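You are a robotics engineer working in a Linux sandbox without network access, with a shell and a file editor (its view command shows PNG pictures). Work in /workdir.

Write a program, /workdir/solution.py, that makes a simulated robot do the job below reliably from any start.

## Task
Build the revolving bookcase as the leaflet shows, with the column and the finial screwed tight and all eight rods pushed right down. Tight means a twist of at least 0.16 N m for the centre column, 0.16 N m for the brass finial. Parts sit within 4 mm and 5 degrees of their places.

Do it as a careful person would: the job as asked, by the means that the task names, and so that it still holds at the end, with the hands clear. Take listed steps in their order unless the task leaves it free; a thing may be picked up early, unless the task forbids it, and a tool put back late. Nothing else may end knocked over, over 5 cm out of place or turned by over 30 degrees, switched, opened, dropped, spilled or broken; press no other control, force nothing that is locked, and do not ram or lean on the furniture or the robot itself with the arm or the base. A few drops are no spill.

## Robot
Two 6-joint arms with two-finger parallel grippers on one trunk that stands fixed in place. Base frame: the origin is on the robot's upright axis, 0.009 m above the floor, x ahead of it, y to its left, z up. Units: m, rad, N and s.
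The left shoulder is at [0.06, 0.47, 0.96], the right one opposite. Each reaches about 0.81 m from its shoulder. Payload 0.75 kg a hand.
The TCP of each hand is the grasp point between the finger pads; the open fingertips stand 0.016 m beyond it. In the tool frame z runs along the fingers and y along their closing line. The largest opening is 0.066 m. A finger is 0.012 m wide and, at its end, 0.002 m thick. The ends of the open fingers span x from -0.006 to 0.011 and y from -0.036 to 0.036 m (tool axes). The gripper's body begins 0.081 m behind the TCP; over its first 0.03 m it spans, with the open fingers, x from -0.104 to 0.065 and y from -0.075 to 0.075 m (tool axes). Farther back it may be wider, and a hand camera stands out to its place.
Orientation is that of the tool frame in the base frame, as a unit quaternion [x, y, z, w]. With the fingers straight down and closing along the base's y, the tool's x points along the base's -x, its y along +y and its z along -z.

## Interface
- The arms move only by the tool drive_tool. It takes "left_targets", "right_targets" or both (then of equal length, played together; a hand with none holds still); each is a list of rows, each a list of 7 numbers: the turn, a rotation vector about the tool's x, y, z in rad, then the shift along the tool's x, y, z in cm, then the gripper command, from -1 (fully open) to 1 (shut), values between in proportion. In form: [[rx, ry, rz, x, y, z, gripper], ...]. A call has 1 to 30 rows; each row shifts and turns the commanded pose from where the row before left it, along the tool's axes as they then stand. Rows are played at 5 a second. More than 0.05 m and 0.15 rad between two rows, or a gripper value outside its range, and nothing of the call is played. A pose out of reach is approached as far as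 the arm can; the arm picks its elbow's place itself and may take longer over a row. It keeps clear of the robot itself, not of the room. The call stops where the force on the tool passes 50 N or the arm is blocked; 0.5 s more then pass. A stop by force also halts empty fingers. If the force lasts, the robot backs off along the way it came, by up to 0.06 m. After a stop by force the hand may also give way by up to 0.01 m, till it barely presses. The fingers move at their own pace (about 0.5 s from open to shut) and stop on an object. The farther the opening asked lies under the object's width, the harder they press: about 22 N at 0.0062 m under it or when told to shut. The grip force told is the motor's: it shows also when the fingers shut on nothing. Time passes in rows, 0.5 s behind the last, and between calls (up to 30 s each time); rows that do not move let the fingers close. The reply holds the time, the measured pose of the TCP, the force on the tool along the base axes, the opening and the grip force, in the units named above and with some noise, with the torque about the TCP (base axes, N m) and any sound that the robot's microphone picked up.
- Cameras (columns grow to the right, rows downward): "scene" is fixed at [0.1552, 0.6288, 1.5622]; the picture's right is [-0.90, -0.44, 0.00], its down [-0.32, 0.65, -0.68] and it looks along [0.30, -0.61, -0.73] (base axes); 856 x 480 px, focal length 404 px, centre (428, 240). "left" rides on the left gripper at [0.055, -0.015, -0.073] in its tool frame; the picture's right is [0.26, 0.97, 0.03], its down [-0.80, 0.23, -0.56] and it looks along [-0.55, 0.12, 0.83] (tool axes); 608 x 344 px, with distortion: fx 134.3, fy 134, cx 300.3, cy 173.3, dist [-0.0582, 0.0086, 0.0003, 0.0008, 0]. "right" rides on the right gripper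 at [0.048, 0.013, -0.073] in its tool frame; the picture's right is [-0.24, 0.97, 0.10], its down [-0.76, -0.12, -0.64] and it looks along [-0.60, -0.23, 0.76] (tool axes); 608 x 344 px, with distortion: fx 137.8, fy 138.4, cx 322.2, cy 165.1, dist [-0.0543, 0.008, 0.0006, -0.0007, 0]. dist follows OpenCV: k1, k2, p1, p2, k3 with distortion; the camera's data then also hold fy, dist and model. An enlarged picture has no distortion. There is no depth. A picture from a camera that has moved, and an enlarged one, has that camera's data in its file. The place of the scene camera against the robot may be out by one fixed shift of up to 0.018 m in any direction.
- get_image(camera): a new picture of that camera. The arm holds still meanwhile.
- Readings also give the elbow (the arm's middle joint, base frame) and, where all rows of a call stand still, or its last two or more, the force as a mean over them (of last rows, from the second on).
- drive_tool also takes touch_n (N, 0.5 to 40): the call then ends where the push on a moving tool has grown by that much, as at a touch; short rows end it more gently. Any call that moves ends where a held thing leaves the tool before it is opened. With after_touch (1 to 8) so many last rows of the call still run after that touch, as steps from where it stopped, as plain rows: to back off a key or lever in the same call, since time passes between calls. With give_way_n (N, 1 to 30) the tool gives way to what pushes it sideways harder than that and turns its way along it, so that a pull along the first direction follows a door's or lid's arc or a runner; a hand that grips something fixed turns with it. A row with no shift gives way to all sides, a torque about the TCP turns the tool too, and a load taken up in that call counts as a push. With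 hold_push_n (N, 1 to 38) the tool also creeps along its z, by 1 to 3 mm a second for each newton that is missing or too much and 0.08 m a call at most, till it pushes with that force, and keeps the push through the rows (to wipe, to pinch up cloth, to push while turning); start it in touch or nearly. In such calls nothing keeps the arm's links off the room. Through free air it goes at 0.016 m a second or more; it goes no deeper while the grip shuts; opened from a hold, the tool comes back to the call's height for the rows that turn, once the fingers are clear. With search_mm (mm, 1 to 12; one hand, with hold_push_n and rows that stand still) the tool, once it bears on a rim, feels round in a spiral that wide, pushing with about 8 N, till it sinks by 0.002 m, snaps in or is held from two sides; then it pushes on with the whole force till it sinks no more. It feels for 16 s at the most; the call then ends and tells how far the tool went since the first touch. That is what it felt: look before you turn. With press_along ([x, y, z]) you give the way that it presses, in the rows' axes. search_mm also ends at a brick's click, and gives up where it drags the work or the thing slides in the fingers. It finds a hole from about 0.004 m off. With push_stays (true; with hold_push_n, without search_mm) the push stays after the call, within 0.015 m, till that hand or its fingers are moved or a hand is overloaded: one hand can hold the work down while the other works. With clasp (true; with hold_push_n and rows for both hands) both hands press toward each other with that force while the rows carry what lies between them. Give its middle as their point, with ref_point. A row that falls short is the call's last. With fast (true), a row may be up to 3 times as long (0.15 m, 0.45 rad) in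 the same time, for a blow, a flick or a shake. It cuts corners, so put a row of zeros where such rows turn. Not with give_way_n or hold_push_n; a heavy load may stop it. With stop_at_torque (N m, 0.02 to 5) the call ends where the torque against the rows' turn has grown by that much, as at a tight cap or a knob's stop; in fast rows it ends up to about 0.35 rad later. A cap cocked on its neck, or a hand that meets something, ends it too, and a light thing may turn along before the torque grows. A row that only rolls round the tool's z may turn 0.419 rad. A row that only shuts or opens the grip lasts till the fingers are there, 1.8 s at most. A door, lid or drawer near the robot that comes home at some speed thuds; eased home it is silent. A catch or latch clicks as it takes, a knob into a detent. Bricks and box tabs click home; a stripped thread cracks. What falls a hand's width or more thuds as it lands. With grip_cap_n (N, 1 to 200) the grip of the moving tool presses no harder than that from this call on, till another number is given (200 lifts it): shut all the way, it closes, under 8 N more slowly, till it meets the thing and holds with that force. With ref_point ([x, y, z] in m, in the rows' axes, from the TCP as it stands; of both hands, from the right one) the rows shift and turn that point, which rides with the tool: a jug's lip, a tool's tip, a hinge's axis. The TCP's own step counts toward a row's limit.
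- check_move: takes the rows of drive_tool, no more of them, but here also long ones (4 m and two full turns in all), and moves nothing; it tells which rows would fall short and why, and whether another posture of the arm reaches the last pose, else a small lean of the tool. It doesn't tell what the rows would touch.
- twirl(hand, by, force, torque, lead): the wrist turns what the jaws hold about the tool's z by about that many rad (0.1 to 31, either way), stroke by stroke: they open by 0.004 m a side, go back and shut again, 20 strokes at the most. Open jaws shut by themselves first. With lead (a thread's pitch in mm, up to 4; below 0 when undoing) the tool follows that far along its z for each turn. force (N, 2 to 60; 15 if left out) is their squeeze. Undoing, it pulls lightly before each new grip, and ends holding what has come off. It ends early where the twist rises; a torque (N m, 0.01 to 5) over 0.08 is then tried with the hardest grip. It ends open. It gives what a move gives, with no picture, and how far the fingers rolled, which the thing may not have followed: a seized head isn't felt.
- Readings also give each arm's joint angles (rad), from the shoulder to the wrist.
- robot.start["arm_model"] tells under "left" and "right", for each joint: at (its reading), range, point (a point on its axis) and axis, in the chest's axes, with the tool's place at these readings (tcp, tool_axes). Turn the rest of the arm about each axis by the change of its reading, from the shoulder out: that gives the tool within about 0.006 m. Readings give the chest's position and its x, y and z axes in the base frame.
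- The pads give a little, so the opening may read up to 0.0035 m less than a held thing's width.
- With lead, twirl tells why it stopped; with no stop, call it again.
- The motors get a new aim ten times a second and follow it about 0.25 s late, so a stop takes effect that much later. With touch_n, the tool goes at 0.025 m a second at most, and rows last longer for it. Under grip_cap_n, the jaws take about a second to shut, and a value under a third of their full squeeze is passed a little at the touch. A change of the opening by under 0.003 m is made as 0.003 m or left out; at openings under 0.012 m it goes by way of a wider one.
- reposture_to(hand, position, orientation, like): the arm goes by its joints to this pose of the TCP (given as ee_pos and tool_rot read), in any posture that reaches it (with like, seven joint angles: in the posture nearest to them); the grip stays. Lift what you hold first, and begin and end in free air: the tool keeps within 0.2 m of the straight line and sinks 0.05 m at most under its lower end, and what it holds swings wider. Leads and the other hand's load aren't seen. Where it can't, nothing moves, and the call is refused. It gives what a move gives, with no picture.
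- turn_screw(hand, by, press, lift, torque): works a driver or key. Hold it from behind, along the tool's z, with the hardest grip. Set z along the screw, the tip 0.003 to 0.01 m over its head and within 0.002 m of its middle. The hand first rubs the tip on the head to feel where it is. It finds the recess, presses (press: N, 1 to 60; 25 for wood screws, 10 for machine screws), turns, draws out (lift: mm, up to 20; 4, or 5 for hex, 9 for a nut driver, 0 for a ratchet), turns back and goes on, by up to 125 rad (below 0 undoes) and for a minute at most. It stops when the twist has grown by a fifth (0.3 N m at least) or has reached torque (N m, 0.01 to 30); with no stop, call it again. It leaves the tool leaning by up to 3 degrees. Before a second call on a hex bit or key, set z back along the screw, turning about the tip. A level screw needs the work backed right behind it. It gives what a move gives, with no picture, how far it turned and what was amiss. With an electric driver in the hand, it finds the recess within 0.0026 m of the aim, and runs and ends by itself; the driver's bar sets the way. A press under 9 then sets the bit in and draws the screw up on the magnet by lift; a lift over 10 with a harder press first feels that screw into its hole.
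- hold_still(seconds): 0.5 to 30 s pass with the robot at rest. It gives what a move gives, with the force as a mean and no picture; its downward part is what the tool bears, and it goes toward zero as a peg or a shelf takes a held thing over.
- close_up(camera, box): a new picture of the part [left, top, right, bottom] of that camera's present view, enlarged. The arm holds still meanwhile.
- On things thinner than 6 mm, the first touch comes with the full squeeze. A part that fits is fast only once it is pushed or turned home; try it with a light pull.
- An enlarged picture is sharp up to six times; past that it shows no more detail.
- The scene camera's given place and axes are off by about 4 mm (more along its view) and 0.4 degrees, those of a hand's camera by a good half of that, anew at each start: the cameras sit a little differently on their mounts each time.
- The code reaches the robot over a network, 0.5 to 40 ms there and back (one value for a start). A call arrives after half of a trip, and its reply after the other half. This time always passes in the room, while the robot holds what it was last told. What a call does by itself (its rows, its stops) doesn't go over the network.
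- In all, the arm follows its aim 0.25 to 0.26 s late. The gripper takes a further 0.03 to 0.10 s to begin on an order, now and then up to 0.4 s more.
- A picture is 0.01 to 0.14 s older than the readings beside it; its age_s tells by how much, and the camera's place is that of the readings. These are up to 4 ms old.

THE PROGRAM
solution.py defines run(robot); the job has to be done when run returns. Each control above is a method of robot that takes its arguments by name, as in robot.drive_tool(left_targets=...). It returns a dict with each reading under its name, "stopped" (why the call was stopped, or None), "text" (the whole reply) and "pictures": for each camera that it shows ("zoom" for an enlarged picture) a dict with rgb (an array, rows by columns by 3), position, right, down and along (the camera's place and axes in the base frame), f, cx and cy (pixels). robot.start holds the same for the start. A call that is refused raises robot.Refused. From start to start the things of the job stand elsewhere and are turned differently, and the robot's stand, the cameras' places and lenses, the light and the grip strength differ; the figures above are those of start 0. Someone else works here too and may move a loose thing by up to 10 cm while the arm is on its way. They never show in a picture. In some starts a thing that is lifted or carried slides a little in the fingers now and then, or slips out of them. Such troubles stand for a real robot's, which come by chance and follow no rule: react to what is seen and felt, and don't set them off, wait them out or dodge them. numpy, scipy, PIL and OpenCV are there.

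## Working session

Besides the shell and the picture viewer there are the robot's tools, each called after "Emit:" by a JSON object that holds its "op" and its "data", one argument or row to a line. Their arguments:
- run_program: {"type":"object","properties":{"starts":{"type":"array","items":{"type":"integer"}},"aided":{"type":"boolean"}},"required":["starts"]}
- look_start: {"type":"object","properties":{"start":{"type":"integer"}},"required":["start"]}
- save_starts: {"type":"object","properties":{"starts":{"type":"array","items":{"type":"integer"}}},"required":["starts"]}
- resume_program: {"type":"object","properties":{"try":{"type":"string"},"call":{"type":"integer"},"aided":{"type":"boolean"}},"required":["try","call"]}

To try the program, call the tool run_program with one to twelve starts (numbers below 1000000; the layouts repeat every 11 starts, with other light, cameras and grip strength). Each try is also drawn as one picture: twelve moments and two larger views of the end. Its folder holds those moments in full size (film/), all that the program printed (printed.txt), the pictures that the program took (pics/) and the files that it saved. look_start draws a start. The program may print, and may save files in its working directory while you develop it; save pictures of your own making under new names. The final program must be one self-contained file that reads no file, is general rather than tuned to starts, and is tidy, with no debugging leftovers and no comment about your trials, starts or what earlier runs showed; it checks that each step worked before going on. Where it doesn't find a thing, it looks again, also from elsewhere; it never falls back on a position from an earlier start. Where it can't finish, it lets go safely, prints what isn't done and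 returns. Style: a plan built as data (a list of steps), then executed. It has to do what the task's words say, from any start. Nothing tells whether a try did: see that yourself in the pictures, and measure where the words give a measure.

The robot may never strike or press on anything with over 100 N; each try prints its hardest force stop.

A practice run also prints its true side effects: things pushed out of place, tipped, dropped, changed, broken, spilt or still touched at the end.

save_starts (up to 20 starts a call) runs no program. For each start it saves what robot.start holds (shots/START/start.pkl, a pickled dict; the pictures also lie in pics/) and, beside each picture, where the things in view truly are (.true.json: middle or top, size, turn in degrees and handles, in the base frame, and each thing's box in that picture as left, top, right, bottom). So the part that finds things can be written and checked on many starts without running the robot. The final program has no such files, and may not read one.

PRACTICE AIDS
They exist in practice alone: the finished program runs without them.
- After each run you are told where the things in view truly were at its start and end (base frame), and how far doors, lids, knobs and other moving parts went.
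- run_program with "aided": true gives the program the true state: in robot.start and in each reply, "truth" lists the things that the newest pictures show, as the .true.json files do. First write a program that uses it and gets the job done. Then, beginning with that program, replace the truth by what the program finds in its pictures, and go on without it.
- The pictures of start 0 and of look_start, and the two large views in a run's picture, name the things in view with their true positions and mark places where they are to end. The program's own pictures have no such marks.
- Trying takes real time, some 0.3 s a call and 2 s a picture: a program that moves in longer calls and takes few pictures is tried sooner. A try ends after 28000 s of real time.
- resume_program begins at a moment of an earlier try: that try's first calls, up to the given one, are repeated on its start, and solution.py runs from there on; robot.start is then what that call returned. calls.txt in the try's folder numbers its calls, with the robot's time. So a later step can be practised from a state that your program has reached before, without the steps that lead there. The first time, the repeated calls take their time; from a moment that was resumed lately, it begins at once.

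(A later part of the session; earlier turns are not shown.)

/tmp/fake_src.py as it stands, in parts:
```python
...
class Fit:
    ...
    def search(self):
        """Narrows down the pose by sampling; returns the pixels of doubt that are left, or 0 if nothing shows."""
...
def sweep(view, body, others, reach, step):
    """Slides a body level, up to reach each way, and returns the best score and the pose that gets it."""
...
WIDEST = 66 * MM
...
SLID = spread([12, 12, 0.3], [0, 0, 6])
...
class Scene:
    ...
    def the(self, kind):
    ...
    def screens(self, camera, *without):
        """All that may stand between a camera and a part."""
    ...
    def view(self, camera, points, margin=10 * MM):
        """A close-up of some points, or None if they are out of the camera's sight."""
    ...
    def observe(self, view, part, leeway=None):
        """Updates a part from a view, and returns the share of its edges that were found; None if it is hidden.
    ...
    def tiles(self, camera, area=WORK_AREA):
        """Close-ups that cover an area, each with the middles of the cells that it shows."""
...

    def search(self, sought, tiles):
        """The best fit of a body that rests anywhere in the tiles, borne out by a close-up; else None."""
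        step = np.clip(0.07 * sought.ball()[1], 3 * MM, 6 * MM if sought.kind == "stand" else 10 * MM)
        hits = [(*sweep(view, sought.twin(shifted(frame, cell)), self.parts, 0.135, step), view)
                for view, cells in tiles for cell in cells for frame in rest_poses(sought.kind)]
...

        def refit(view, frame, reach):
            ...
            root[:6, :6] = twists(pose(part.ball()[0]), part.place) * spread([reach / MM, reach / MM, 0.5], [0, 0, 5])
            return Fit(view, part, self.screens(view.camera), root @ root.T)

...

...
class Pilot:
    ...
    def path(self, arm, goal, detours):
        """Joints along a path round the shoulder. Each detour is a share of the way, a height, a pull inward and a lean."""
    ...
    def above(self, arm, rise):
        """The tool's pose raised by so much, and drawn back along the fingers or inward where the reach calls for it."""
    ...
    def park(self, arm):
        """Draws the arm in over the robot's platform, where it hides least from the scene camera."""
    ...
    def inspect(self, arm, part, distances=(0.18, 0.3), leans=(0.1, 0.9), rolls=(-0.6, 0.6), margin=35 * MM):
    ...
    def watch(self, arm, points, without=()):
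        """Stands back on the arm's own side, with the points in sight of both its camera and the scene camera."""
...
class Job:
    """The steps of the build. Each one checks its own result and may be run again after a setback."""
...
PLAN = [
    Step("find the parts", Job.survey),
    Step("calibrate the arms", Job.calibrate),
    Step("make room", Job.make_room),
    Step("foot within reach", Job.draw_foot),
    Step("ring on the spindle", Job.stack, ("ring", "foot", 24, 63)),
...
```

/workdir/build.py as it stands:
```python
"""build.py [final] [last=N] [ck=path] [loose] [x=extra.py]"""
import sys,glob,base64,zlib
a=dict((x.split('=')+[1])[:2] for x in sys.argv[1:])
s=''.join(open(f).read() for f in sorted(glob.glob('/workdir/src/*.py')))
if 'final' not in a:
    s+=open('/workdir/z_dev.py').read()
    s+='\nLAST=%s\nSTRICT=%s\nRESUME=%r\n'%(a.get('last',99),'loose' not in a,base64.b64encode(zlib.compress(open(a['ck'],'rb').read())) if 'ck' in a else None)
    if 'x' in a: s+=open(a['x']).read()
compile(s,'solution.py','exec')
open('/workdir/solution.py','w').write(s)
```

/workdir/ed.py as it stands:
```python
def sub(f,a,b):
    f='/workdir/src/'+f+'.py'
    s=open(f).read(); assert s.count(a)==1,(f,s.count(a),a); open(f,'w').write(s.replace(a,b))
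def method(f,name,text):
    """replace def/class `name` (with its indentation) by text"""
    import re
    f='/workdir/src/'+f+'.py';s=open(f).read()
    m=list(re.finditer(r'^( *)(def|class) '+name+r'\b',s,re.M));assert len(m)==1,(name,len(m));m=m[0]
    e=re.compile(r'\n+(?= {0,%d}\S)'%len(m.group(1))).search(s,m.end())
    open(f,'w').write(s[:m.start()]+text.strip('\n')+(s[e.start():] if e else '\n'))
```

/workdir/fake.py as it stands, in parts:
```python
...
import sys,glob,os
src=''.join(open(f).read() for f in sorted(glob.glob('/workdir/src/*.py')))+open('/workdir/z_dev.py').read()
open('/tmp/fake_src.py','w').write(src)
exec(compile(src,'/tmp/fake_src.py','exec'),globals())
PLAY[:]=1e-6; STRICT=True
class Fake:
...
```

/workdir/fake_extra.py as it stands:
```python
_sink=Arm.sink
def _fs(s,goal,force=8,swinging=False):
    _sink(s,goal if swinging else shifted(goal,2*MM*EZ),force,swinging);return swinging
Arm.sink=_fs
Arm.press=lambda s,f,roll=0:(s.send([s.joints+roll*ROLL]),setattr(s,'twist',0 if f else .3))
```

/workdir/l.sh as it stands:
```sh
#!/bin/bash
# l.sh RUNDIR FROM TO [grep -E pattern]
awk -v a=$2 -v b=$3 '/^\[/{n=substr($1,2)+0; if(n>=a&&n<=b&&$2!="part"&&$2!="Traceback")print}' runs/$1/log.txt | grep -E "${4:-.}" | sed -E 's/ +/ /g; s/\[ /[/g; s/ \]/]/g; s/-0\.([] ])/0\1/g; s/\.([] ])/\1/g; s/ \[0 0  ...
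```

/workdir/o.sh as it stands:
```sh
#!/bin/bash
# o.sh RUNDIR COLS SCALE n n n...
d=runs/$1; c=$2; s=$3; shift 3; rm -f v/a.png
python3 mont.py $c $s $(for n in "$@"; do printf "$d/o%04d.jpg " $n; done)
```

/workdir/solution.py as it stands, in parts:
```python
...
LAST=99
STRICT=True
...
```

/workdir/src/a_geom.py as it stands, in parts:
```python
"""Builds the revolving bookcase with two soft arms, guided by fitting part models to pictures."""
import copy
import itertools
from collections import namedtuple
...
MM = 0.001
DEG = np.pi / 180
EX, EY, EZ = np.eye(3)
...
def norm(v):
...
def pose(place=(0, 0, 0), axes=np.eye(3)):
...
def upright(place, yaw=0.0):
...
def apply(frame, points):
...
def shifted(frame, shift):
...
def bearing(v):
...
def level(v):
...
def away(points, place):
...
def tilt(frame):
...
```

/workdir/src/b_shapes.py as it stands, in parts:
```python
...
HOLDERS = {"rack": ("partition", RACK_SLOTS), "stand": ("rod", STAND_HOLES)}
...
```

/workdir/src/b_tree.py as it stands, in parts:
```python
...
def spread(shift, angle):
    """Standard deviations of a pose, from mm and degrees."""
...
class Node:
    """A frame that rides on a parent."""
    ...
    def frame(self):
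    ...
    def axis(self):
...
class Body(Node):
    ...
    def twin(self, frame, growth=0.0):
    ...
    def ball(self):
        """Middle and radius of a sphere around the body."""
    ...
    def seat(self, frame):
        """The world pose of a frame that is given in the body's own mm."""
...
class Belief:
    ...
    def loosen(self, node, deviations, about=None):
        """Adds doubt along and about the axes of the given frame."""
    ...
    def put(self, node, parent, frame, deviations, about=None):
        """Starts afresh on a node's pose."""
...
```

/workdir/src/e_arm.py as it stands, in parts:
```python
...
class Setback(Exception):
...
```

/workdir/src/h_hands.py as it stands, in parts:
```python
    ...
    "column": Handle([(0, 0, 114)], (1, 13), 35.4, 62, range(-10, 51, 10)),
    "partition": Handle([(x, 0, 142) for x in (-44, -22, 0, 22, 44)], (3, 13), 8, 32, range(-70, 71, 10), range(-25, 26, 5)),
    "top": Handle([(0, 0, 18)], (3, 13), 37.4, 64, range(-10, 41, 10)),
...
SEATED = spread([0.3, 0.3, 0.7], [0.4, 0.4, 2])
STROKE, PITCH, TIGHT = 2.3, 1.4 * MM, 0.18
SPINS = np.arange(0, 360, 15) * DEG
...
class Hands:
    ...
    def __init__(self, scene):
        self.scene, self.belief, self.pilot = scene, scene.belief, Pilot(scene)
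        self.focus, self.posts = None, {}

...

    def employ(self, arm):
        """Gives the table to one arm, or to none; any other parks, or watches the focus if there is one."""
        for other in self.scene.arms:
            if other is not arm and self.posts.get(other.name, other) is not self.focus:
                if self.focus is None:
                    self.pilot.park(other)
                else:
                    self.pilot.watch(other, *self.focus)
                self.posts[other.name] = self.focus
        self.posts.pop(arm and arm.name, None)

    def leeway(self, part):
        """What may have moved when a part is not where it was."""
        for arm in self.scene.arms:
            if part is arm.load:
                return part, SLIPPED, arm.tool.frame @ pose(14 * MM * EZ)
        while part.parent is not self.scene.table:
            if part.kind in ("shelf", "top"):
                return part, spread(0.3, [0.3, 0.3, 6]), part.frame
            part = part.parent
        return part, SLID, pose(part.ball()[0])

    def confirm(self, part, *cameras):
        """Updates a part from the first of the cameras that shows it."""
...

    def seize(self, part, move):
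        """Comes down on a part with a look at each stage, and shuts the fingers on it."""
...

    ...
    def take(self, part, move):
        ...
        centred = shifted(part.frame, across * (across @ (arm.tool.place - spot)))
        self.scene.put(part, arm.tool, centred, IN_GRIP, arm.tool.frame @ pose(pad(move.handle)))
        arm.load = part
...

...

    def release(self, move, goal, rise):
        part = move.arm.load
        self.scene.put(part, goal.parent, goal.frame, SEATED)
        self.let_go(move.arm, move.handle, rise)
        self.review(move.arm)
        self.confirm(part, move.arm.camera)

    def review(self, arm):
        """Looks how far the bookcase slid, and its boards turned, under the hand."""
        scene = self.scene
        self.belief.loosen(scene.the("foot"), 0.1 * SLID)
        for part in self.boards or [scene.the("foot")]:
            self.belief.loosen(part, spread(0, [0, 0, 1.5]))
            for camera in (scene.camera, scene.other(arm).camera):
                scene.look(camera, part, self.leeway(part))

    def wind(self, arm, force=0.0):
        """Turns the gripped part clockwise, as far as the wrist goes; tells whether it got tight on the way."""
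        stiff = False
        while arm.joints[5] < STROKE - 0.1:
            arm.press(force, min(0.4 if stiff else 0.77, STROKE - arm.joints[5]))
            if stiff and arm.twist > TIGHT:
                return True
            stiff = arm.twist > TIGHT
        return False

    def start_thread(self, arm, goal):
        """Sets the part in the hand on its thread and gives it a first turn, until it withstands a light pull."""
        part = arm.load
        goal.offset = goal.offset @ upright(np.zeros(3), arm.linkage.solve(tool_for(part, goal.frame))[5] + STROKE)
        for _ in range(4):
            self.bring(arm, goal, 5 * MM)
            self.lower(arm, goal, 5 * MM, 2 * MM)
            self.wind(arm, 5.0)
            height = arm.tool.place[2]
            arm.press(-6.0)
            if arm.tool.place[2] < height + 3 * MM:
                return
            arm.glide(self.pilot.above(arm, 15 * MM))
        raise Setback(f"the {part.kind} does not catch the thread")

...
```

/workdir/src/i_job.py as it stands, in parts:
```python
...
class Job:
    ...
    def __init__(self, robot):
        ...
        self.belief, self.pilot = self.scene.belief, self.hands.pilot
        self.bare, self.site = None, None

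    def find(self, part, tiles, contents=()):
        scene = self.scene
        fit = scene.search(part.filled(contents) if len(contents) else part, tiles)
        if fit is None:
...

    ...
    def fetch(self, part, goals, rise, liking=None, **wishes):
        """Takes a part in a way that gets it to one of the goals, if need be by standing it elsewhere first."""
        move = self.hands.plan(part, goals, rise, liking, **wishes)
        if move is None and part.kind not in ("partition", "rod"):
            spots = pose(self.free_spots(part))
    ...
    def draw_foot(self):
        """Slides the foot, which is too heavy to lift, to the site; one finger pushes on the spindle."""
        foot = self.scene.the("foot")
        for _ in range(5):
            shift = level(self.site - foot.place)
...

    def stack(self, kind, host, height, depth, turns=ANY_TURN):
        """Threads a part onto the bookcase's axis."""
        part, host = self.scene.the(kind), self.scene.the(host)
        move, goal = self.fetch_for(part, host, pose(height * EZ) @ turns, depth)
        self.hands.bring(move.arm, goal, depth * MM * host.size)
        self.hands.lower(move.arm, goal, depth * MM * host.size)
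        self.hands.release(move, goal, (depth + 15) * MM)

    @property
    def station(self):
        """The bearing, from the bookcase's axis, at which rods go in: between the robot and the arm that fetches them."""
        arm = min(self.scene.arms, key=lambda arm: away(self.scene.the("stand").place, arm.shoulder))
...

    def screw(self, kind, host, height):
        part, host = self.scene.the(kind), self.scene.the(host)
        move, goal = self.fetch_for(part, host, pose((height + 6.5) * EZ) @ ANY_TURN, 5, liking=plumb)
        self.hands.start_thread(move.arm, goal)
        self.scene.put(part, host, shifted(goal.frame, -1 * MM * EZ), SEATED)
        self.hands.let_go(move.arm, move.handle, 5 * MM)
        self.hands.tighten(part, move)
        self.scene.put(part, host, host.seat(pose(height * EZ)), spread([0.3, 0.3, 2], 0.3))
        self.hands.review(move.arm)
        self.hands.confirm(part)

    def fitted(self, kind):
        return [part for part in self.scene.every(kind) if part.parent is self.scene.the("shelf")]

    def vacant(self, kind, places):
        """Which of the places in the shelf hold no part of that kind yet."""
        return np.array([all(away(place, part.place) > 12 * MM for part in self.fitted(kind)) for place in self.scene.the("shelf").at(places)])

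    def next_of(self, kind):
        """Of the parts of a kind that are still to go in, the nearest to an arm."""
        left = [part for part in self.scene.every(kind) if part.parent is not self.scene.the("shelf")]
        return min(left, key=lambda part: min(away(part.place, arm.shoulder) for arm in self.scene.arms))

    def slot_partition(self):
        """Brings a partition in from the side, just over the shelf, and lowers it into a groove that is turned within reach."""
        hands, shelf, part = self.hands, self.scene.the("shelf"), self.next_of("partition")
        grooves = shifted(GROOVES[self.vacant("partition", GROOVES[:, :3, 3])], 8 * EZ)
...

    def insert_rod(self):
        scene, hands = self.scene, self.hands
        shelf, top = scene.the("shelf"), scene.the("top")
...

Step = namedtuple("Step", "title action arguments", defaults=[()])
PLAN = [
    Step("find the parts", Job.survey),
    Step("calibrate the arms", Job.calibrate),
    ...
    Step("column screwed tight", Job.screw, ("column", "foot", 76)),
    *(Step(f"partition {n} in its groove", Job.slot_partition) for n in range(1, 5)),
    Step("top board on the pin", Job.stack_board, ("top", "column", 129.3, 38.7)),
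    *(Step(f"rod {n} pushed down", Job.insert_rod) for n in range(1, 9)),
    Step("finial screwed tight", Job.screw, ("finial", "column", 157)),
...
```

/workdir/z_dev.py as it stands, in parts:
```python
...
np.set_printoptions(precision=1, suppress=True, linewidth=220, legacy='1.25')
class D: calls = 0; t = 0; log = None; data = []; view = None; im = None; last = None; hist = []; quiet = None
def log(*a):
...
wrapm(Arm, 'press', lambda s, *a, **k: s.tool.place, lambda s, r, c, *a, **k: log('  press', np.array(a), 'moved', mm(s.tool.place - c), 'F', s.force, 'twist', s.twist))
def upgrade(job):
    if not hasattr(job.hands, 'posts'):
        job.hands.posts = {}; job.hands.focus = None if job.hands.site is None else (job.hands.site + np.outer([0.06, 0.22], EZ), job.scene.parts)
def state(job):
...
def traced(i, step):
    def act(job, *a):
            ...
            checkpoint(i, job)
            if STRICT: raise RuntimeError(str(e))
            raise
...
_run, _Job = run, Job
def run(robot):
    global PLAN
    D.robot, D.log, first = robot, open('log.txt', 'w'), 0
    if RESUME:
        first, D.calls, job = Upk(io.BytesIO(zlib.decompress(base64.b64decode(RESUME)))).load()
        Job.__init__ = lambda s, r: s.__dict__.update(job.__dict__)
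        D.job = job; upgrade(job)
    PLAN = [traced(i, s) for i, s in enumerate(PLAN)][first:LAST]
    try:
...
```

```bash
cd /workdir && python3 build.py ck=runs/018_start8/ck0310.pkl; tail -32 /tmp/fake/s5/log.txt | grep -v "part " | head -3; grep -B6 SETBACK /tmp/fake/s{5,10}/log.txt | cut -c1-190 | sed -E 's/ +/ /g'
```

```text
During handling of the above exception, another exception occurred:

Traceback (most recent call last):
/tmp/fake/s5/log.txt-[267] travel right [592.5 25.3 933.2] miss [ 0. -0. 0.] q [ 35. 57. 42. 52. 40. 116.] cpu 0.0
/tmp/fake/s5/log.txt-[268] glide right [592.5 25.3 918.2] miss [-0. 0. 0.] [ 0. -0. 0.] F [0. 0. 0.] w 32.0 
/tmp/fake/s5/log.txt-[269] glide right [592.5 25.3 887.2] miss [-0. 0. 0.] [ 0. -0. 0.] F [0. 0. 0.] w 32.0 
/tmp/fake/s5/log.txt-[270] trim 1 off [-0.4 -0.2 0. ]
/tmp/fake/s5/log.txt-[271] jaws right 7.7 moved [0. 0. 0.] F [0. 0. 0.]
/tmp/fake/s5/log.txt-[272] glide right [592.2 25. 933.3] miss [-0. 0. -0.] [-0. 0. -0.] F [0. 0. 0.] w 7.7 
/tmp/fake/s5/log.txt:[272] SETBACK no free path travel <- bring <- slot_partition <- act
--
/tmp/fake/s10/log.txt-[261] sink True {} miss [ 1.4 -3.8 0.4] push -0 [0, 0, 0, 0, 0] F [0. 0. 0.]
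/tmp/fake/s10/log.txt-[264] jaws left 32.0 moved [0. 0. 0.] F [0. 0. 0.]
/tmp/fake/s10/log.txt-[265] glide left [270.1 33.6 975.4] miss [ 0. 0. -0.] [ 0. -0. 0.] F [0. 0. 0.] w 32.0 
/tmp/fake/s10/log.txt-[265] STEP 11 top board on the pin t 627 cpu 68
/tmp/fake/s10/log.txt-[265] take top [ 363.9 -389.9 737.1] right 0.39 dir [-33. -9. -94.] [ 1.6 0.4 30.6]
/tmp/fake/s10/log.txt-[267] travel left [429.4 335.5 933.4] miss [-0. 0. 0.] q [ 6. 34. 97. -62. 102. 103.] cpu 0.0
/tmp/fake/s10/log.txt:[267] SETBACK no free path travel <- seize <- take <- fetch <- fetch_for <- stack <- stack_board <- act
```

Emit:
{"op": "resume_program", "data": {
  "try": "018_start8",
  "call": 310
}}

```text
start 8: the program ran to its end; ended at 1091 s after 356 calls; force stops 0; side effects: none; picture: runs/023_start8/film.png
truly, at the start (base frame, m): bookcase foot middle [0.536, -0.03, 0.784], turned -30.0 degrees; bearing ring middle [0.336, -0.144, 0.745], turned -148.0 degrees; grooved shelf middle [0.346, 0.267, 0.76], turned -90.0 degrees; partition middle [0.523, 0.365, 0.826], turned -88.0 degrees; partition middle [0.571, 0.366, 0.826], turned -88.0 degrees; partition middle [0.527, 0.225, 0.826], turned -88.0 degrees; partition middle [0.575, 0.226, 0.826], turned -88.0 degrees; top board middle [0.328, -0.32, 0.754], turned -86.0 degrees; gallery rod middle [0.498, -0.233, 0.84], turned -77.0 degrees; gallery rod middle [0.543, -0.223, 0.84], turned -77.0 degrees; gallery rod middle [0.509, -0.282, 0.84], turned -77.0 degrees; gallery rod middle [0.554, -0.272, 0.84], turned -77.0 degrees; gallery rod middle [0.52, -0.331, 0.84], turned -77.0 degrees; gallery rod middle [0.565, -0.321, 0.84], turned -77.0 degrees; gallery rod middle [0.531, -0.379, 0.84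], turned -77.0 degrees; gallery rod middle [0.576, -0.369, 0.84], turned -77.0 degrees
truly, at the end (base frame, m): bookcase foot middle [0.349, 0.037, 0.784], turned -28.0 degrees; grooved shelf middle [0.349, 0.037, 0.796], turned -119.0 degrees; partition middle [0.295, 0.031, 0.864], turned -29.0 degrees; partition middle [0.349, 0.088, 0.864], turned -119.0 degrees; partition middle [0.528, 0.224, 0.826], turned -88.0 degrees; partition middle [0.576, 0.227, 0.826], turned -88.0 degrees; top board middle [0.328, -0.32, 0.754], turned -86.0 degrees; gallery rod middle [0.498, -0.233, 0.84], turned -77.0 degrees; gallery rod middle [0.543, -0.223, 0.84], turned -77.0 degrees; gallery rod middle [0.509, -0.282, 0.84], turned -77.0 degrees; gallery rod middle [0.554, -0.272, 0.84], turned -77.0 degrees; gallery rod middle [0.52, -0.331, 0.84], turned -77.0 degrees; gallery rod middle [0.565, -0.321, 0.84], turned -77.0 degrees; gallery rod middle [0.531, -0.379, 0.84], turned -77.0 degrees; gallery rod middle [0.576, -0.369, 0.84], turned -77.0 degrees; centre column middle [0.349, 0.037, 0.901], turned -177.0 degrees
FAILED RuntimeError('stopped in row 10 (left hand): the held thing left the tool; the commanded pose is now the measured one')
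```

```bash
cd /workdir && ./l.sh 023_start8 310 540 'STEP|sink|press \[-?[56]|twist .[1-9]' | cut -c1-130; ./l.sh 023_start8 560 700 | tail -72 | cut -c1-130; ls runs/023_start8/ck*
```

```text
[310] STEP 6 column screwed tight t 0 cpu 0
[347] sink False {'swinging': True} miss [.1 -1 -2.1] push -3 [0, 0, 0, 2, 6] F [-3.7 6.4 5.8]
[351] press [5 .8] moved [.1 -.6 -.7] F [1.3 -1 .6] twist .03
[352] press [5 .8] moved [0 -.4 -.1] F [.9 -3.4 .4] twist .04
[353] press [5 .8] moved [-.1 -.3 .1] F [-1.6 3.5 3.3] twist .02
[354] press [5 .8] moved [-.3 -.2 -.2] F [-.4 -.1 .6] twist .03
[355] press [5 .8] moved [-.4 .1 -.6] F [-2.2 4.6 1.6] twist .03
[356] press [5 .8] moved [-.2 .3 -.3] F [-1.9 4.6 1.1] twist .03
[357] press [-6] moved [-.2 .2 .2] F [-1.5 2.7 -20.8] twist .04
[466] STEP 7 partition 1 in its groove t 829 cpu 4
[502] sink False {'swinging': True} miss [-.5 4.7 -15.6] push -1 [2, 3, 8] F [-4.1 5.5 8]
[520] sink False {'swinging': True} miss [-1.1 2.2 -10.3] push -0 [-1, -1, 1, 5] F [-3.5 5.2 5.2]
[563] trim 8 off [.3 -1.7 4.4]
[565] sink False {'swinging': True} miss [-1.6 2.3 -10.4] push -3 [-1, 3] F [-2.3 3.2 3]
[567] obs left partition .64 (.64 n81 s.5) (.63 n81 s.1) [.2 .1 0] [0 0 -.1]
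[568] obs scene partition .71 (.71 n353 s.8) (.72 n353 s.3) [0 .1 .2]
[569] glide left [293.7 37.1 965] miss [-.5 1.2 -.8] [.3 .2 .1] F [.8 -.9 -2.4] w 7.2 
[570] obs left partition .67 (.67 n81 s.3) (.66 n81 s.1) [.2 0 0] [0 -.1 0]
[571] obs left shelf .93 (.93 n204 s1.1)
[572] obs scene partition .89 (.89 n357 s.7) [-.2 0 -.1]
[573] obs scene shelf .83 (.83 n723 s1.8)
[574] obs right partition .80 (.80 n141 s1.4) [0 .1 -.2] [0 0 .1]
[575] obs right shelf .71 (.71 n376 s1.5) (.72 n376 s.9)
[582] trim 7 off [.9 -2.1 6.1]
[589] sink False {'swinging': True} miss [2 1.8 -2.1] push 0 [-1, 0, -2, 1, 3, 5, 8] F [-3.1 4.8 7.8]
[591] obs left partition .62 (.62 n52 s.7) (.74 n51 s.4) [.2 0 0] [0 -.1 .2]
[592] obs scene partition .82 (.82 n281 s1.3) [1.2 -.4 .1] [-.2 -.4 0]
[594] jaws left 32.2 moved [-.2 -.1 0] F [-.1 .7 -.2]
[595] glide left [294.9 32.2 1001.4] miss [.9 .7 .8] [0 0 .2] F [-.1 -.2 -1.7] w 32.2 
[596] obs scene shelf .76 (.76 n708 s1.3) [-.4 -.2 0] [0 0 .1]
[597] obs right shelf .72 (.72 n354 s1.2) (.71 n355 s1.0) [.2 0 0]
[598] obs left partition .61 (.09 n107 s3.2) (.61 n107 s5.7) [.1 -6 -.4] [2.1 -1 .1]
[598] STEP 8 partition 2 in its groove t 990 cpu 12
[598] take partition [566.6 367.5 744.6] left .25 dir [-17 0 -98] [-.7 0 155.5]
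[600] travel left [566.8 366.9 950.1] miss [1.8 2.3 6.4] q [-7 34 62 -12 83 82] cpu .0
[601] obs left partition .78 (.78 n106 s.4) [0 .2 -.2] [0 0 -.1]
[602] glide left [566.8 367 934.9] miss [.1 1.9 -.7] [0 .1 -.3] F [5.1 -.6 .7] w 32.2 
[603] obs left partition .79 (.79 n105 s.4) [-.1 .2 -.1]
[604] glide left [566.8 367.2 903.8] miss [-1.3 1.6 -1.4] [0 .2 -.1] F [1 0 1.7] w 32.2 
[605] obs left partition .78 (.78 n106 s.6) [0 0 -.1]
[609] trim 4 off [-.7 -.7 -.5]
[610] jaws left 7.2 moved [-.2 .3 .8] F [-.2 -.1 -.2]
[611] glide left [566 366.9 950] miss [.5 1 2] [.3 -.5 .4] F [-.1 -.1 -3] w 7.2 
[612] obs left partition .74 (.74 n74 s.6) (.74 n74 s.3) [-1.3 .6 0] [.1 .5 .2]
[613] obs scene partition .95 (.95 n181 s2.5) [.5 -.8 .5] [-.3 -.2 0]
[615] travel left [325.1 114.5 969.7] miss [-1.5 -2 .8] q [-50 16 86 -7 74 65] cpu .1
[616] obs left partition .72 (.72 n77 s1.2) (.71 n77 s.2) [.6 .2 .1] [.1 -.2 -.2]
[617] obs left shelf .85 (.80 n161 s5.8) (.85 n158 s1.7) [0 -.2 -.1] [-.4 .3 -5.8]
[618] obs scene partition .88 (.88 n134 s1.4) [.2 0 .3]
[619] obs scene shelf .79 (.79 n712 s1.8) [-.1 .2 .2] [-.2 .1 -.1]
[620] obs right partition .82 (.82 n66 s1.4) [.2 .2 -.4]
[621] obs right shelf .73 (.73 n349 s1.6) (.73 n351 s1.3) [.1 0 .2] [-.1 .1 0]
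[622] glide left [331.4 116.7 961.4] miss [1.1 -1.4 .6] [-.3 -.3 -.2] F [-2.4 2.1 -1.6] w 7.2 
[623] glide left [343.1 87.9 953.1] miss [2.7 -.9 -.1] [-.2 -.4 -.2] F [-2.9 3.4 -2] w 7.2 
[624] glide left [343.1 87.9 953.1] miss [.9 -.5 0] [-.2 -.1 -.1] F [-2.8 3 -1.2] w 7.2 
[625] obs left partition .58 (.58 n78 s.5) (.58 n78 s.1) [-.1 .1 0] [.1 0 -.1]
[626] obs left shelf .86 (.86 n130 s1.1) [0 .1 -.1]
[627] obs scene partition .81 (.81 n71 s1.1) [-.1 -.3 .2] [-.2 .1 0]
[628] obs scene shelf .78 (.78 n712 s1.4) [0 .1 0]
[629] obs right partition .87 (.87 n58 s.8) [.1 .1 -.1]
[630] obs right shelf .76 (.76 n344 s1.1) [0 0 .1]
[636] trim 6 off [1.9 -1.5 5.6]
[644] sink False {'swinging': True} miss [-1.9 -.5 -1.3] push -1 [-1, 0, 0, 2, 0, 2, 4, 6] F [.8 1.6 6.2]
[646] obs left partition .61 (.61 n41 s.5) (.58 n40 s.4) [-.3 -.2 0] [-.1 .1 -.1]
[647] obs scene partition .77 (.77 n56 s.9) [-.2 -.5 .2] [-.2 .1 0]
[649] jaws left 32.2 moved F [-.9 .7 -1.6]
[650] glide left [346.6 86.3 987.6] miss [.9 -.4 -3] [.2 0 .2] F [-.1 -.2 -2.1] w 32.2 
[651] obs scene shelf .76 (.76 n699 s1.4) [-.6 .2 0] [0 0 -.4]
[652] obs right shelf .79 (.79 n339 s1.4) [.3 .1 0]
[653] obs left partition .63 (.63 n107 s.6) (.44 n107 s.7) [.1 -.1 0] [0 .1 0]
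[653] STEP 9 partition 3 in its groove t 1069 cpu 15
[653] take partition [522 226.4 744.7] left .91 dir [-17 -9 -98] [-.7 1.1 155.4]
[654] travel left [521.4 225.6 950.1] miss [-.3 -.3 -3.3] q [-25 29 69 -8 73 64] cpu .0
[655] obs left partition .75 (.75 n97 s1.0) [0 .5 -.4] [0 -.1 0]
[656] glide left [521.3 226.1 934.8] miss [1.1 1.6 .9] [.1 -.2 .2] F [.3 -.4 1.6] w 32.2 
[657] obs left partition .82 (.82 n102 s.2)
[658] glide left [521.2 226.1 903.7] miss [-1.4 .1 .4] [.2 -.3 .3] F [.6 -.1 1.3] w 32.2 
[659] obs left partition .78 (.78 n105 s.5) [0 -.1 0]
[664] trim 5 off [-.7 -.2 -.8]
[665] jaws left 7.5 moved [-.2 0 -.1] F [-1.5 -.5 -.3]
[666] ! drive_tool {} ['stopped in row 10 (left hand): the held thing left the tool; the commanded pose is now the measured one']
[666] SETBACK stopped in row 10 (left hand): the held thing left the tool; the commanded pose is now the measured one send <- foll
[666] STATE size 1.0008 table 738.9 site [346.2 36 738.9]
[666] END t 1091 cpu 16
runs/023_start8/ck0310.pkl
runs/023_start8/ck0466.pkl
runs/023_start8/ck0598.pkl
runs/023_start8/ck0653.pkl
runs/023_start8/ck0666.pkl
```

```bash
cd /workdir && ./l.sh 023_start8 440 466 'press|obs' | tail -8| cut -c1-130; ./l.sh 023_start8 480 562 | grep -vE "obs.*shelf" | cut -c1-110; ./o.sh 023_start8 3 0.6 505 522 574 592 598 596
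```

```text
[456] press [0 .8] moved [.2 -.7 -.4] F [2 -3.6 -8.7] twist .05
[457] press [0 .8] moved [-.5 -1.4 .1] F [3 -6.2 -6.1] twist .04
[458] press [0 .8] moved [-1 -.2 -.1] F [-1.3 1 -1.3] twist .04
[459] press [0 .8] moved [-1.7 -.5 -.3] F [-3.7 2.4 -.4] twist .31
[460] press [0 .4] moved [-2.6 -.2 0] F [-4.3 4.5 .5] twist .3
[464] obs scene shelf .82 (.82 n889 s1.7) [-.2 .1 0] [0 0 -.1]
[465] obs right shelf .70 (.70 n410 s1.5) (.69 n411 s1.5) [.2 0 0] [0 0 .1]
[466] obs scene column .86 (.86 n257 s1.5) [.1 -.1 .6] [0 .1 0]
[481] travel left [264.8 28.6 967.4] miss [-.8 -2.4 4.4] q [-68 22 78 8 73 -41] cpu 3.0
[482] obs left partition .61 (.41 n69 s.5) (.61 n69 s1.7) [0 .1 -4.5] [.1 0 -.1]
[484] obs scene partition .80 (.80 n327 s1.5) [-1.6 .8 -1.3] [.2 .6 0]
[486] obs right partition .91 (.91 n139 s1.8) [0 .2 -.9] [0 0 -.1]
[488] glide left [265.1 28.5 966.3] miss [-1 -1.1 2.8] [-.6 .2 -.1] F [1.5 -3.7 -.6] w 7.2 
[489] glide left [295 37 958.4] miss [1.4 .6 3.6] [-.3 -.3 -.2] F [-1.7 3.1 -1.4] w 7.2 
[490] glide left [295 37 958.4] miss [0 -.7 2.8] [-.2 0 -.1] F [2.4 -4.4 -.8] w 7.2 
[491] obs left partition .82 (.82 n79 s.6) [.1 0 0]
[493] obs scene partition .88 (.88 n327 s1.0) [0 -.1 0] [-.1 0 0]
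[495] obs right partition .82 (.82 n139 s1.2) [.1 0 0] [0 0 .1]
[499] trim 3 off [.8 -1.6 5.5]
[502] sink False {'swinging': True} miss [-.5 4.7 -15.6] push -1 [2, 3, 8] F [-4.1 5.5 8]
[504] obs left partition .78 (.07 n79 s.9) (.78 n76 s1.6) [.6 3.7 -3.7] [1.6 -.1 1]
[505] obs scene partition .67 (.67 n355 s1.7) (.67 n355 s.8) [-.6 .2 -1.9] [0 .2 -.1]
[506] glide left [294.7 37.7 964.1] miss [-1.8 1 -.4] [.1 .2 .2] F [1.9 -4.2 -1.1] w 7.2 
[507] glide left [294.7 37.7 964.1] miss [.7 -.8 -.4] [0 -.2 .2] F [2.5 -4.4 -.7] w 7.2 
[508] obs left partition .80 (.80 n81 s.5) [0 -.3 .1] [-.1 0 0]
[510] obs scene partition .90 (.90 n360 s1.1) [.1 -.2 -.4] [-.1 0 0]
[512] obs right partition .75 (.75 n141 s1.7) [0 .2 -.5] [0 .1 .1]
[516] trim 3 off [.8 -1.9 6]
[520] sink False {'swinging': True} miss [-1.1 2.2 -10.3] push -0 [-1, -1, 1, 5] F [-3.5 5.2 5.2]
[522] obs left partition .63 (.63 n81 s.6) (.63 n81 s.1) [.1 .2 0] [.1 0 -.1]
[523] obs scene partition .70 (.70 n358 s.9) (.70 n358 s.4) [-.3 .1 .1] [0 .1 0]
[524] glide left [294.6 37 965] miss [-.6 1.6 -2.2] [.3 .2 0] F [1 -1.9 -1.5] w 7.2 
[525] glide left [294.6 37 965] miss [.1 -.5 .4] [0 .1 .1] F [-.5 .9 -.3] w 7.2 
[526] obs left partition .79 (.79 n81 s.3) [0 -.1 0]
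[528] obs scene partition .88 (.88 n357 s1.0) [-.1 -.1 0]
[530] obs right partition .77 (.77 n141 s1.5) [-.1 .1 -.2] [0 0 .1]
[542] trim 11 off [1.2 -1.5 4.4]
[545] sink False {'swinging': True} miss [-.9 -.2 -9.2] push 0 [0, 2, 6] F [-3.2 4.7 5.5]
[547] obs left partition .70 (.70 n53 s.7) (.68 n54 s.3) [0 -.2 0] [-.1 0 -.1]
[548] obs scene partition .83 (.83 n288 s1.2) [-.3 0 .2] [0 .1 .1]
[549] glide left [295 37.9 960.7] miss [.5 -.4 1.1] [-.3 -.1 -.3] F [2.5 -3.9 -.9] w 7.2 
[550] obs left partition .80 (.80 n81 s1.4) [-.1 -.9 0] [-.3 .1 -.1]
[552] obs scene partition .89 (.89 n352 s.9) [0 -.1 0] [-.1 0 0]
[554] obs right partition .71 (.71 n160 s1.3) (.79 n161 s1.5) [-.1 .1 -.1] [0 0 .1]
```

View /workdir/v/a.png

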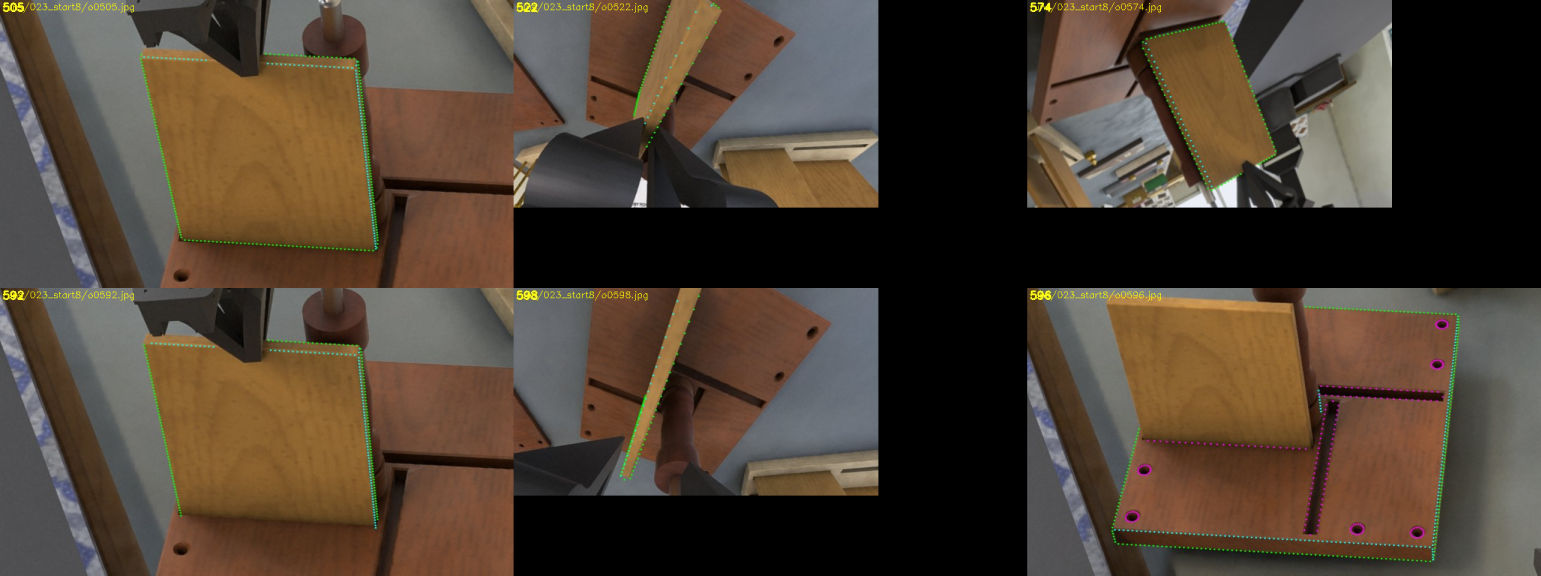

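```bash
cd /workdir && cat > /tmp/e3.py <<'EOF'
import sys;sys.path.insert(0,'/workdir')
from ed import *
sub('h_hands','[(x, 0, 142) for','[(x, 0, 134) for')
method('h_hands','employ','''
    def employ(self, arm):
        """Gives the table to one arm, while the other watches the focus; with none, both park."""
        focus = arm and self.focus
        for other in self.scene.arms:
            if other is not arm and self.posts.get(other.name, other) is not focus:
                self.posts.pop(other.name, None)
                if focus is None:
                    self.pilot.park(other)
                else:
                    self.pilot.watch(other, *focus)
                self.posts[other.name] = focus
        self.posts.pop(arm and arm.name, None)
''')
method('h_hands','leeway','''
    def leeway(self, part):
        """What may have moved when a part is not where it was."""
        for arm in self.scene.arms:
            if part is arm.load:
                return part, SLIPPED, arm.tool.frame @ pose(14 * MM * EZ)
        while part.parent is not self.scene.table:
            if (part.kind, part.parent.kind) in LOOSE:
                return part, LOOSE[part.kind, part.parent.kind], part.frame
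            part = part.parent
        return part, SLID, pose(part.ball()[0])
''')
sub('h_hands','STROKE, PITCH','''LOOSE = {
    ("shelf", "foot"): spread(0.3, [0.3, 0.3, 6]),
    ("top", "column"): spread([0.3, 0.3, 2], [0.5, 0.5, 6]),
    ("partition", "shelf"): spread([0.5, 0.5, 2], [3, 0.7, 0.2]),
    ("rod", "shelf"): spread([1, 1, 4], [1.5, 1.5, 0]),
}
STROKE, PITCH''')
sub('h_hands','''        self.scene.put(part, arm.tool, centred''','''        self.origin = Node(part.offset, part.parent), move
        self.scene.put(part, arm.tool, centred''')
sub('h_hands','self.focus, self.posts = None, {}','self.focus, self.posts, self.origin = None, {}, None')
method('h_hands','release','''
    def release(self, move, goal, rise):
        """Lets go of a part that has been lowered to its goal, once the hand no longer holds it askew."""
        arm, part = move.arm, move.arm.load
        self.square(arm, move.handle, tool_for(part, goal.frame))
        self.scene.put(part, goal.parent, goal.frame, SEATED)
        self.let_go(arm, move.handle, rise)
        self.review(arm)

    def square(self, arm, handle, tool):
        """Shifts the pads, at their present height, to where the given tool pose has them."""
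        pads = Node(pose(pad(handle)), arm.tool)
        arm.trim(pads, pads.place + level(apply(tool, pad(handle)) - pads.place), tolerance=0.7 * MM)

    def regoal(self, arm, goals, rise):
        """The move that takes the part in the hand, as it is now held, to the nearest goal within reach; else None."""
        tools = tool_for(arm.load, goals)
        cost = self.effort(arm, tools, rise) + 5 * np.linalg.norm(tools - arm.tool.frame, axis=(1, 2))
        return self.origin[1]._replace(choice=cost.argmin()) if np.isfinite(cost).any() else None

    def put_back(self):
        """Returns the part in the hand to where it was taken from."""
        home, move = self.origin
        if home.parent is self.scene.table:
            self.set_down(move, home.frame)
        else:
            self.bring(move.arm, home, 32 * MM)
            self.lower(move.arm, home, 32 * MM, 10 * MM)
            self.release(move, home, 50 * MM)

    def disengage(self, arm):
        """After a setback: draws the hand up, and opens it unless it still carries a part."""
        part = arm.load
        arm.ease()
        if part and arm.width < max(self.origin[1].handle.width - 12, 2.5) * MM:
            home, arm.load = self.origin[0], None
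            self.scene.put(part, home.parent, home.frame, spread([2, 2, 0.5], [1, 1, 2]))
        if not arm.load:
            arm.jaws(max(arm.opening, min(arm.width + 22 * MM, WIDEST)))
        arm.glide(self.pilot.above(arm, 15 * MM if arm.load else 50 * MM))
''')
sub('i_job','''        move = self.hands.plan(part, goals, rise, liking, **wishes)
        if move is None and''','''        self.wanted = part
        for arm in self.scene.arms:
            if arm.load:
                move = arm.load is part and self.hands.regoal(arm, goals, rise)
                if move:
                    return move
                self.hands.put_back()
        move = self.hands.plan(part, goals, rise, liking, **wishes)
        if move is None and''')
sub('i_job','self.bare, self.site = None, None','self.bare, self.site, self.wanted = None, None, None')
sub('i_job','''        foot = self.scene.the("foot")
        for _ in range(5):''','''        foot = self.wanted = self.scene.the("foot")
        for _ in range(5):''')
method('i_job','stack','''
    def stack(self, kind, host, height, depth, turns=ANY_TURN):
        """Threads a part onto the bookcase's axis."""
        part, host = self.scene.the(kind), self.scene.the(host)
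        if part.parent is not host:
            move, goal = self.fetch_for(part, host, pose(height * EZ) @ turns, depth)
            self.hands.bring(move.arm, goal, depth * MM * host.size)
            self.hands.lower(move.arm, goal, depth * MM * host.size)
            self.hands.release(move, goal, (depth + 15) * MM)
        self.hands.examine(part)
''')
sub('h_hands','''    def seize(''','''    def examine(self, part):
        """Confirms a part, if need be by going to look at it."""
        arms = sorted(self.scene.arms, key=lambda arm: away(part.place, arm.shoulder))
        for arm in arms * 2:
            try:
                return self.confirm(part, *(one.camera for one in arms))
            except Setback:
                self.employ(arm)
                self.pilot.inspect(arm, part)
        self.confirm(part, arms[-1].camera)

    def seize(''')
method('i_job','screw','''
    def screw(self, kind, host, height):
        hands, part, host = self.hands, self.scene.the(kind), self.scene.the(host)
        if part.parent is host:
            move = self.regrip(part, plumb)
        else:
            move, goal = self.fetch_for(part, host, pose((height + 6.5) * EZ) @ ANY_TURN, 5, liking=plumb)
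            hands.start_thread(move.arm, goal)
            self.scene.put(part, host, shifted(goal.frame, -1 * MM * EZ), SEATED)
        hands.let_go(move.arm, move.handle, 5 * MM)
        hands.tighten(part, move)
        self.scene.put(part, host, host.seat(pose(height * EZ)), spread([0.3, 0.3, 2], 0.3))
        hands.review(move.arm)
        hands.examine(part)

    def regrip(self, part, liking):
        move = self.hands.plan(part, part.frame[None], 30 * MM, liking)
        if move is None:
            raise Setback(f"the {part.kind} is out of reach")
        self.hands.seize(part, move)
        return move
''')
sub('i_job','''    def slot_partition(self):
        """Brings a partition in from the side, just over the shelf, and lowers it into a groove that is turned within reach."""
''','''    def slot_partition(self, number):
        """Brings a partition in from the side, just over the shelf, and lowers it into a groove that is turned within reach."""
        if len(self.fitted("partition")) >= number:
            return
''')
sub('i_job','''    def insert_rod(self):
''','''    def straighten(self):
        """Stands up any partition that leans in its groove."""
        hands = self.hands
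        for part in self.fitted("partition"):
            for attempt in itertools.count():
                self.belief.loosen(part, spread(0, [1, 0, 0]))
                hands.examine(part)
                if tilt(part.offset) < 1.2 * DEG:
                    break
                if attempt == 3:
                    raise Setback("a partition does not stand upright")
                move = self.regrip(part, lambda axes: 300 * axes[:, 2, 1] ** 2)
                part.offset = upright(part.offset[:3, 3], bearing(part.offset[:, 0]))
                hands.square(move.arm, move.handle, part.frame @ move.hold)
                hands.let_go(move.arm, move.handle, 50 * MM)
                hands.review(move.arm)

    def insert_rod(self, number):
        if len(self.fitted("rod")) >= number:
            return
''')
sub('i_job','''        return min(left, key=lambda part: min(away(part.place, arm.shoulder) for arm in self.scene.arms))''','''        return min(left, key=lambda part: min(away(part.place, arm.shoulder) - (part is arm.load) for arm in self.scene.arms))''')
sub('i_job','Job.slot_partition) for n in range(1, 5)),','Job.slot_partition, (n,)) for n in range(1, 5)),\n    Step("partitions upright", Job.straighten),')
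sub('i_job','Job.insert_rod) for','Job.insert_rod, (n,)) for')
sub('i_job','''

Step = named''','''
    def recover(self):
        """Frees the hand after a setback, and finds the wanted part again unless that is still held."""
        scene, hands, part = self.scene, self.hands, self.wanted
        for arm in scene.arms:
            if arm.name not in hands.posts:
                hands.disengage(arm)
        if part is None or any(arm.load for arm in scene.arms):
            return
        if getattr(part.parent, "kind", None) in HOLDERS or part.parent is scene.table:
            try:
                hands.confirm(part, *(arm.camera for arm in scene.arms))
            except Setback:
                self.relocate(part)

    def relocate(self, part):
        scene = self.scene
        self.hands.employ(None)
        whole = part if part.parent is scene.table else part.parent
        contents = [other.offset[:3, 3] / (whole.size * MM) for other in scene.parts if other.parent is whole]
        scene.observe(self.find(whole, scene.tiles(scene.camera), contents), whole)

    def stand_down(self):
        """Lets go of everything safely and clears the hands away."""
        for arm in self.scene.arms:
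            with contextlib.suppress(Setback):
                if arm.load:
                    self.hands.put_back()
        with contextlib.suppress(Setback):
            self.hands.employ(None)

    def attempt(self, step):
        for _ in range(6):
            try:
                step.action(self, *step.arguments)
                return True
            except Setback as setback:
                print(f"{step.title}: {setback}")
            with contextlib.suppress(Setback):
                self.recover()
        return False


Step = named''')
method('i_job','run','''
def run(robot):
    job = Job(robot)
    undone = list(itertools.dropwhile(job.attempt, PLAN))
    job.stand_down()
    print("Not done: " + "; ".join(step.title for step in undone) if undone else "The bookcase is built.")
''')
sub('a_geom','import copy\n','import contextlib\nimport copy\n')
sub('f_scene','''        hits = [(*sweep(view, sought.twin(shifted(frame, cell)), self.parts, 0.135, step), view)''','''        others = [part for part in self.parts if part not in without]
        hits = [(*sweep(view, sought.twin(shifted(frame, cell)), others, 0.135, step), view)''')
sub('f_scene','def search(self, sought, tiles):','def search(self, sought, tiles, without):')
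sub('f_scene','self.screens(view.camera), root','self.screens(view.camera, *without), root')
sub('i_job','else part, tiles)','else part, tiles, [one for one in scene.parts if part in (one, one.parent)])')
s=open('/workdir/z_dev.py').read()
s=s.replace("            if STRICT: raise RuntimeError(str(e))","            D.setbacks += 1\n            if D.setbacks > STRICT: raise RuntimeError(str(e))").replace("class D: calls = 0;","class D: setbacks = 0; calls = 0;")
s=s.replace("def upgrade(job):\n","def upgrade(job):\n    job.__dict__.setdefault('wanted', None)\n")
s=s.replace("    PLAN = [traced","    if FIRST: first = FIRST\n    if 'extra' in globals() or LAST < 99: Job.stand_down = lambda s: 0\n    PLAN = [traced")
open('/workdir/z_dev.py','w').write(s)
s=open('/workdir/build.py').read()
s=s.replace("'loose' not in a,","'%s\\nFIRST=%s'%(a.get('loose',0),a.get('first',0)),").replace("[loose]","[loose=N setbacks allowed] [first=step]")
open('/workdir/build.py','w').write(s)
EOF
python3 /tmp/e3.py; sed -i 's/STRICT=True/STRICT=0/' fake.py; timeout 200 python3 fake.py ck/s8/ck0000.pkl && python3 build.py ck=runs/023_start8/ck0653.pkl loose=3
```

```text
ck/s8/ck0000.pkl ok 576 cpu 12 [346.4  36.  736.6]
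```

Emit:
{"op": "resume_program", "data": {
  "try": "023_start8",
  "call": 653
}}

```text
start 8: the program ran to its end; ended at 1914 s after 709 calls; force stops 0; side effects: none; picture: runs/024_start8/film.png
truly, at the start (base frame, m): bookcase foot middle [0.536, -0.03, 0.784], turned -30.0 degrees; bearing ring middle [0.336, -0.144, 0.745], turned -148.0 degrees; grooved shelf middle [0.346, 0.267, 0.76], turned -90.0 degrees; partition middle [0.523, 0.365, 0.826], turned -88.0 degrees; partition middle [0.571, 0.366, 0.826], turned -88.0 degrees; partition middle [0.527, 0.225, 0.826], turned -88.0 degrees; partition middle [0.575, 0.226, 0.826], turned -88.0 degrees; top board middle [0.328, -0.32, 0.754], turned -86.0 degrees; gallery rod middle [0.498, -0.233, 0.84], turned -77.0 degrees; gallery rod middle [0.543, -0.223, 0.84], turned -77.0 degrees; gallery rod middle [0.509, -0.282, 0.84], turned -77.0 degrees; gallery rod middle [0.554, -0.272, 0.84], turned -77.0 degrees; gallery rod middle [0.52, -0.331, 0.84], turned -77.0 degrees; gallery rod middle [0.565, -0.321, 0.84], turned -77.0 degrees; gallery rod middle [0.531, -0.379, 0.84], turned -77.0 degrees; gallery rod middle [0.576, -0.369, 0.84], turned -77.0 degrees
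truly, at the end (base frame, m): bookcase foot middle [0.348, 0.036, 0.784], turned -29.0 degrees; grooved shelf middle [0.348, 0.036, 0.796], turned -130.0 degrees; partition middle [0.334, 0.099, 0.874], turned -105.0 degrees; partition middle [0.387, 0.097, 0.874], turned -150.0 degrees; partition middle [0.398, 0.025, 0.864], turned -40.0 degrees; partition middle [0.297, 0.045, 0.864], turned -40.0 degrees; top board middle [0.328, -0.32, 0.754], turned -86.0 degrees; gallery rod middle [0.498, -0.233, 0.84], turned -77.0 degrees; gallery rod middle [0.543, -0.223, 0.84], turned -77.0 degrees; gallery rod middle [0.509, -0.282, 0.84], turned -77.0 degrees; gallery rod middle [0.554, -0.272, 0.84], turned -77.0 degrees; gallery rod middle [0.52, -0.331, 0.84], turned -77.0 degrees; gallery rod middle [0.565, -0.321, 0.84], turned -77.0 degrees; gallery rod middle [0.531, -0.379, 0.84], turned -77.0 degrees; gallery rod middle [0.576, -0.369, 0.84], turned -77.0 degrees; centre column middle [0.348, 0.036, 0.901], turned -162.0 degrees
partition 4 in its groove: the partition does not go down
partition 4 in its groove: the partition does not go down
partitions upright: the partition is not where it was
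FAILED RuntimeError('the partition is not where it was')
```

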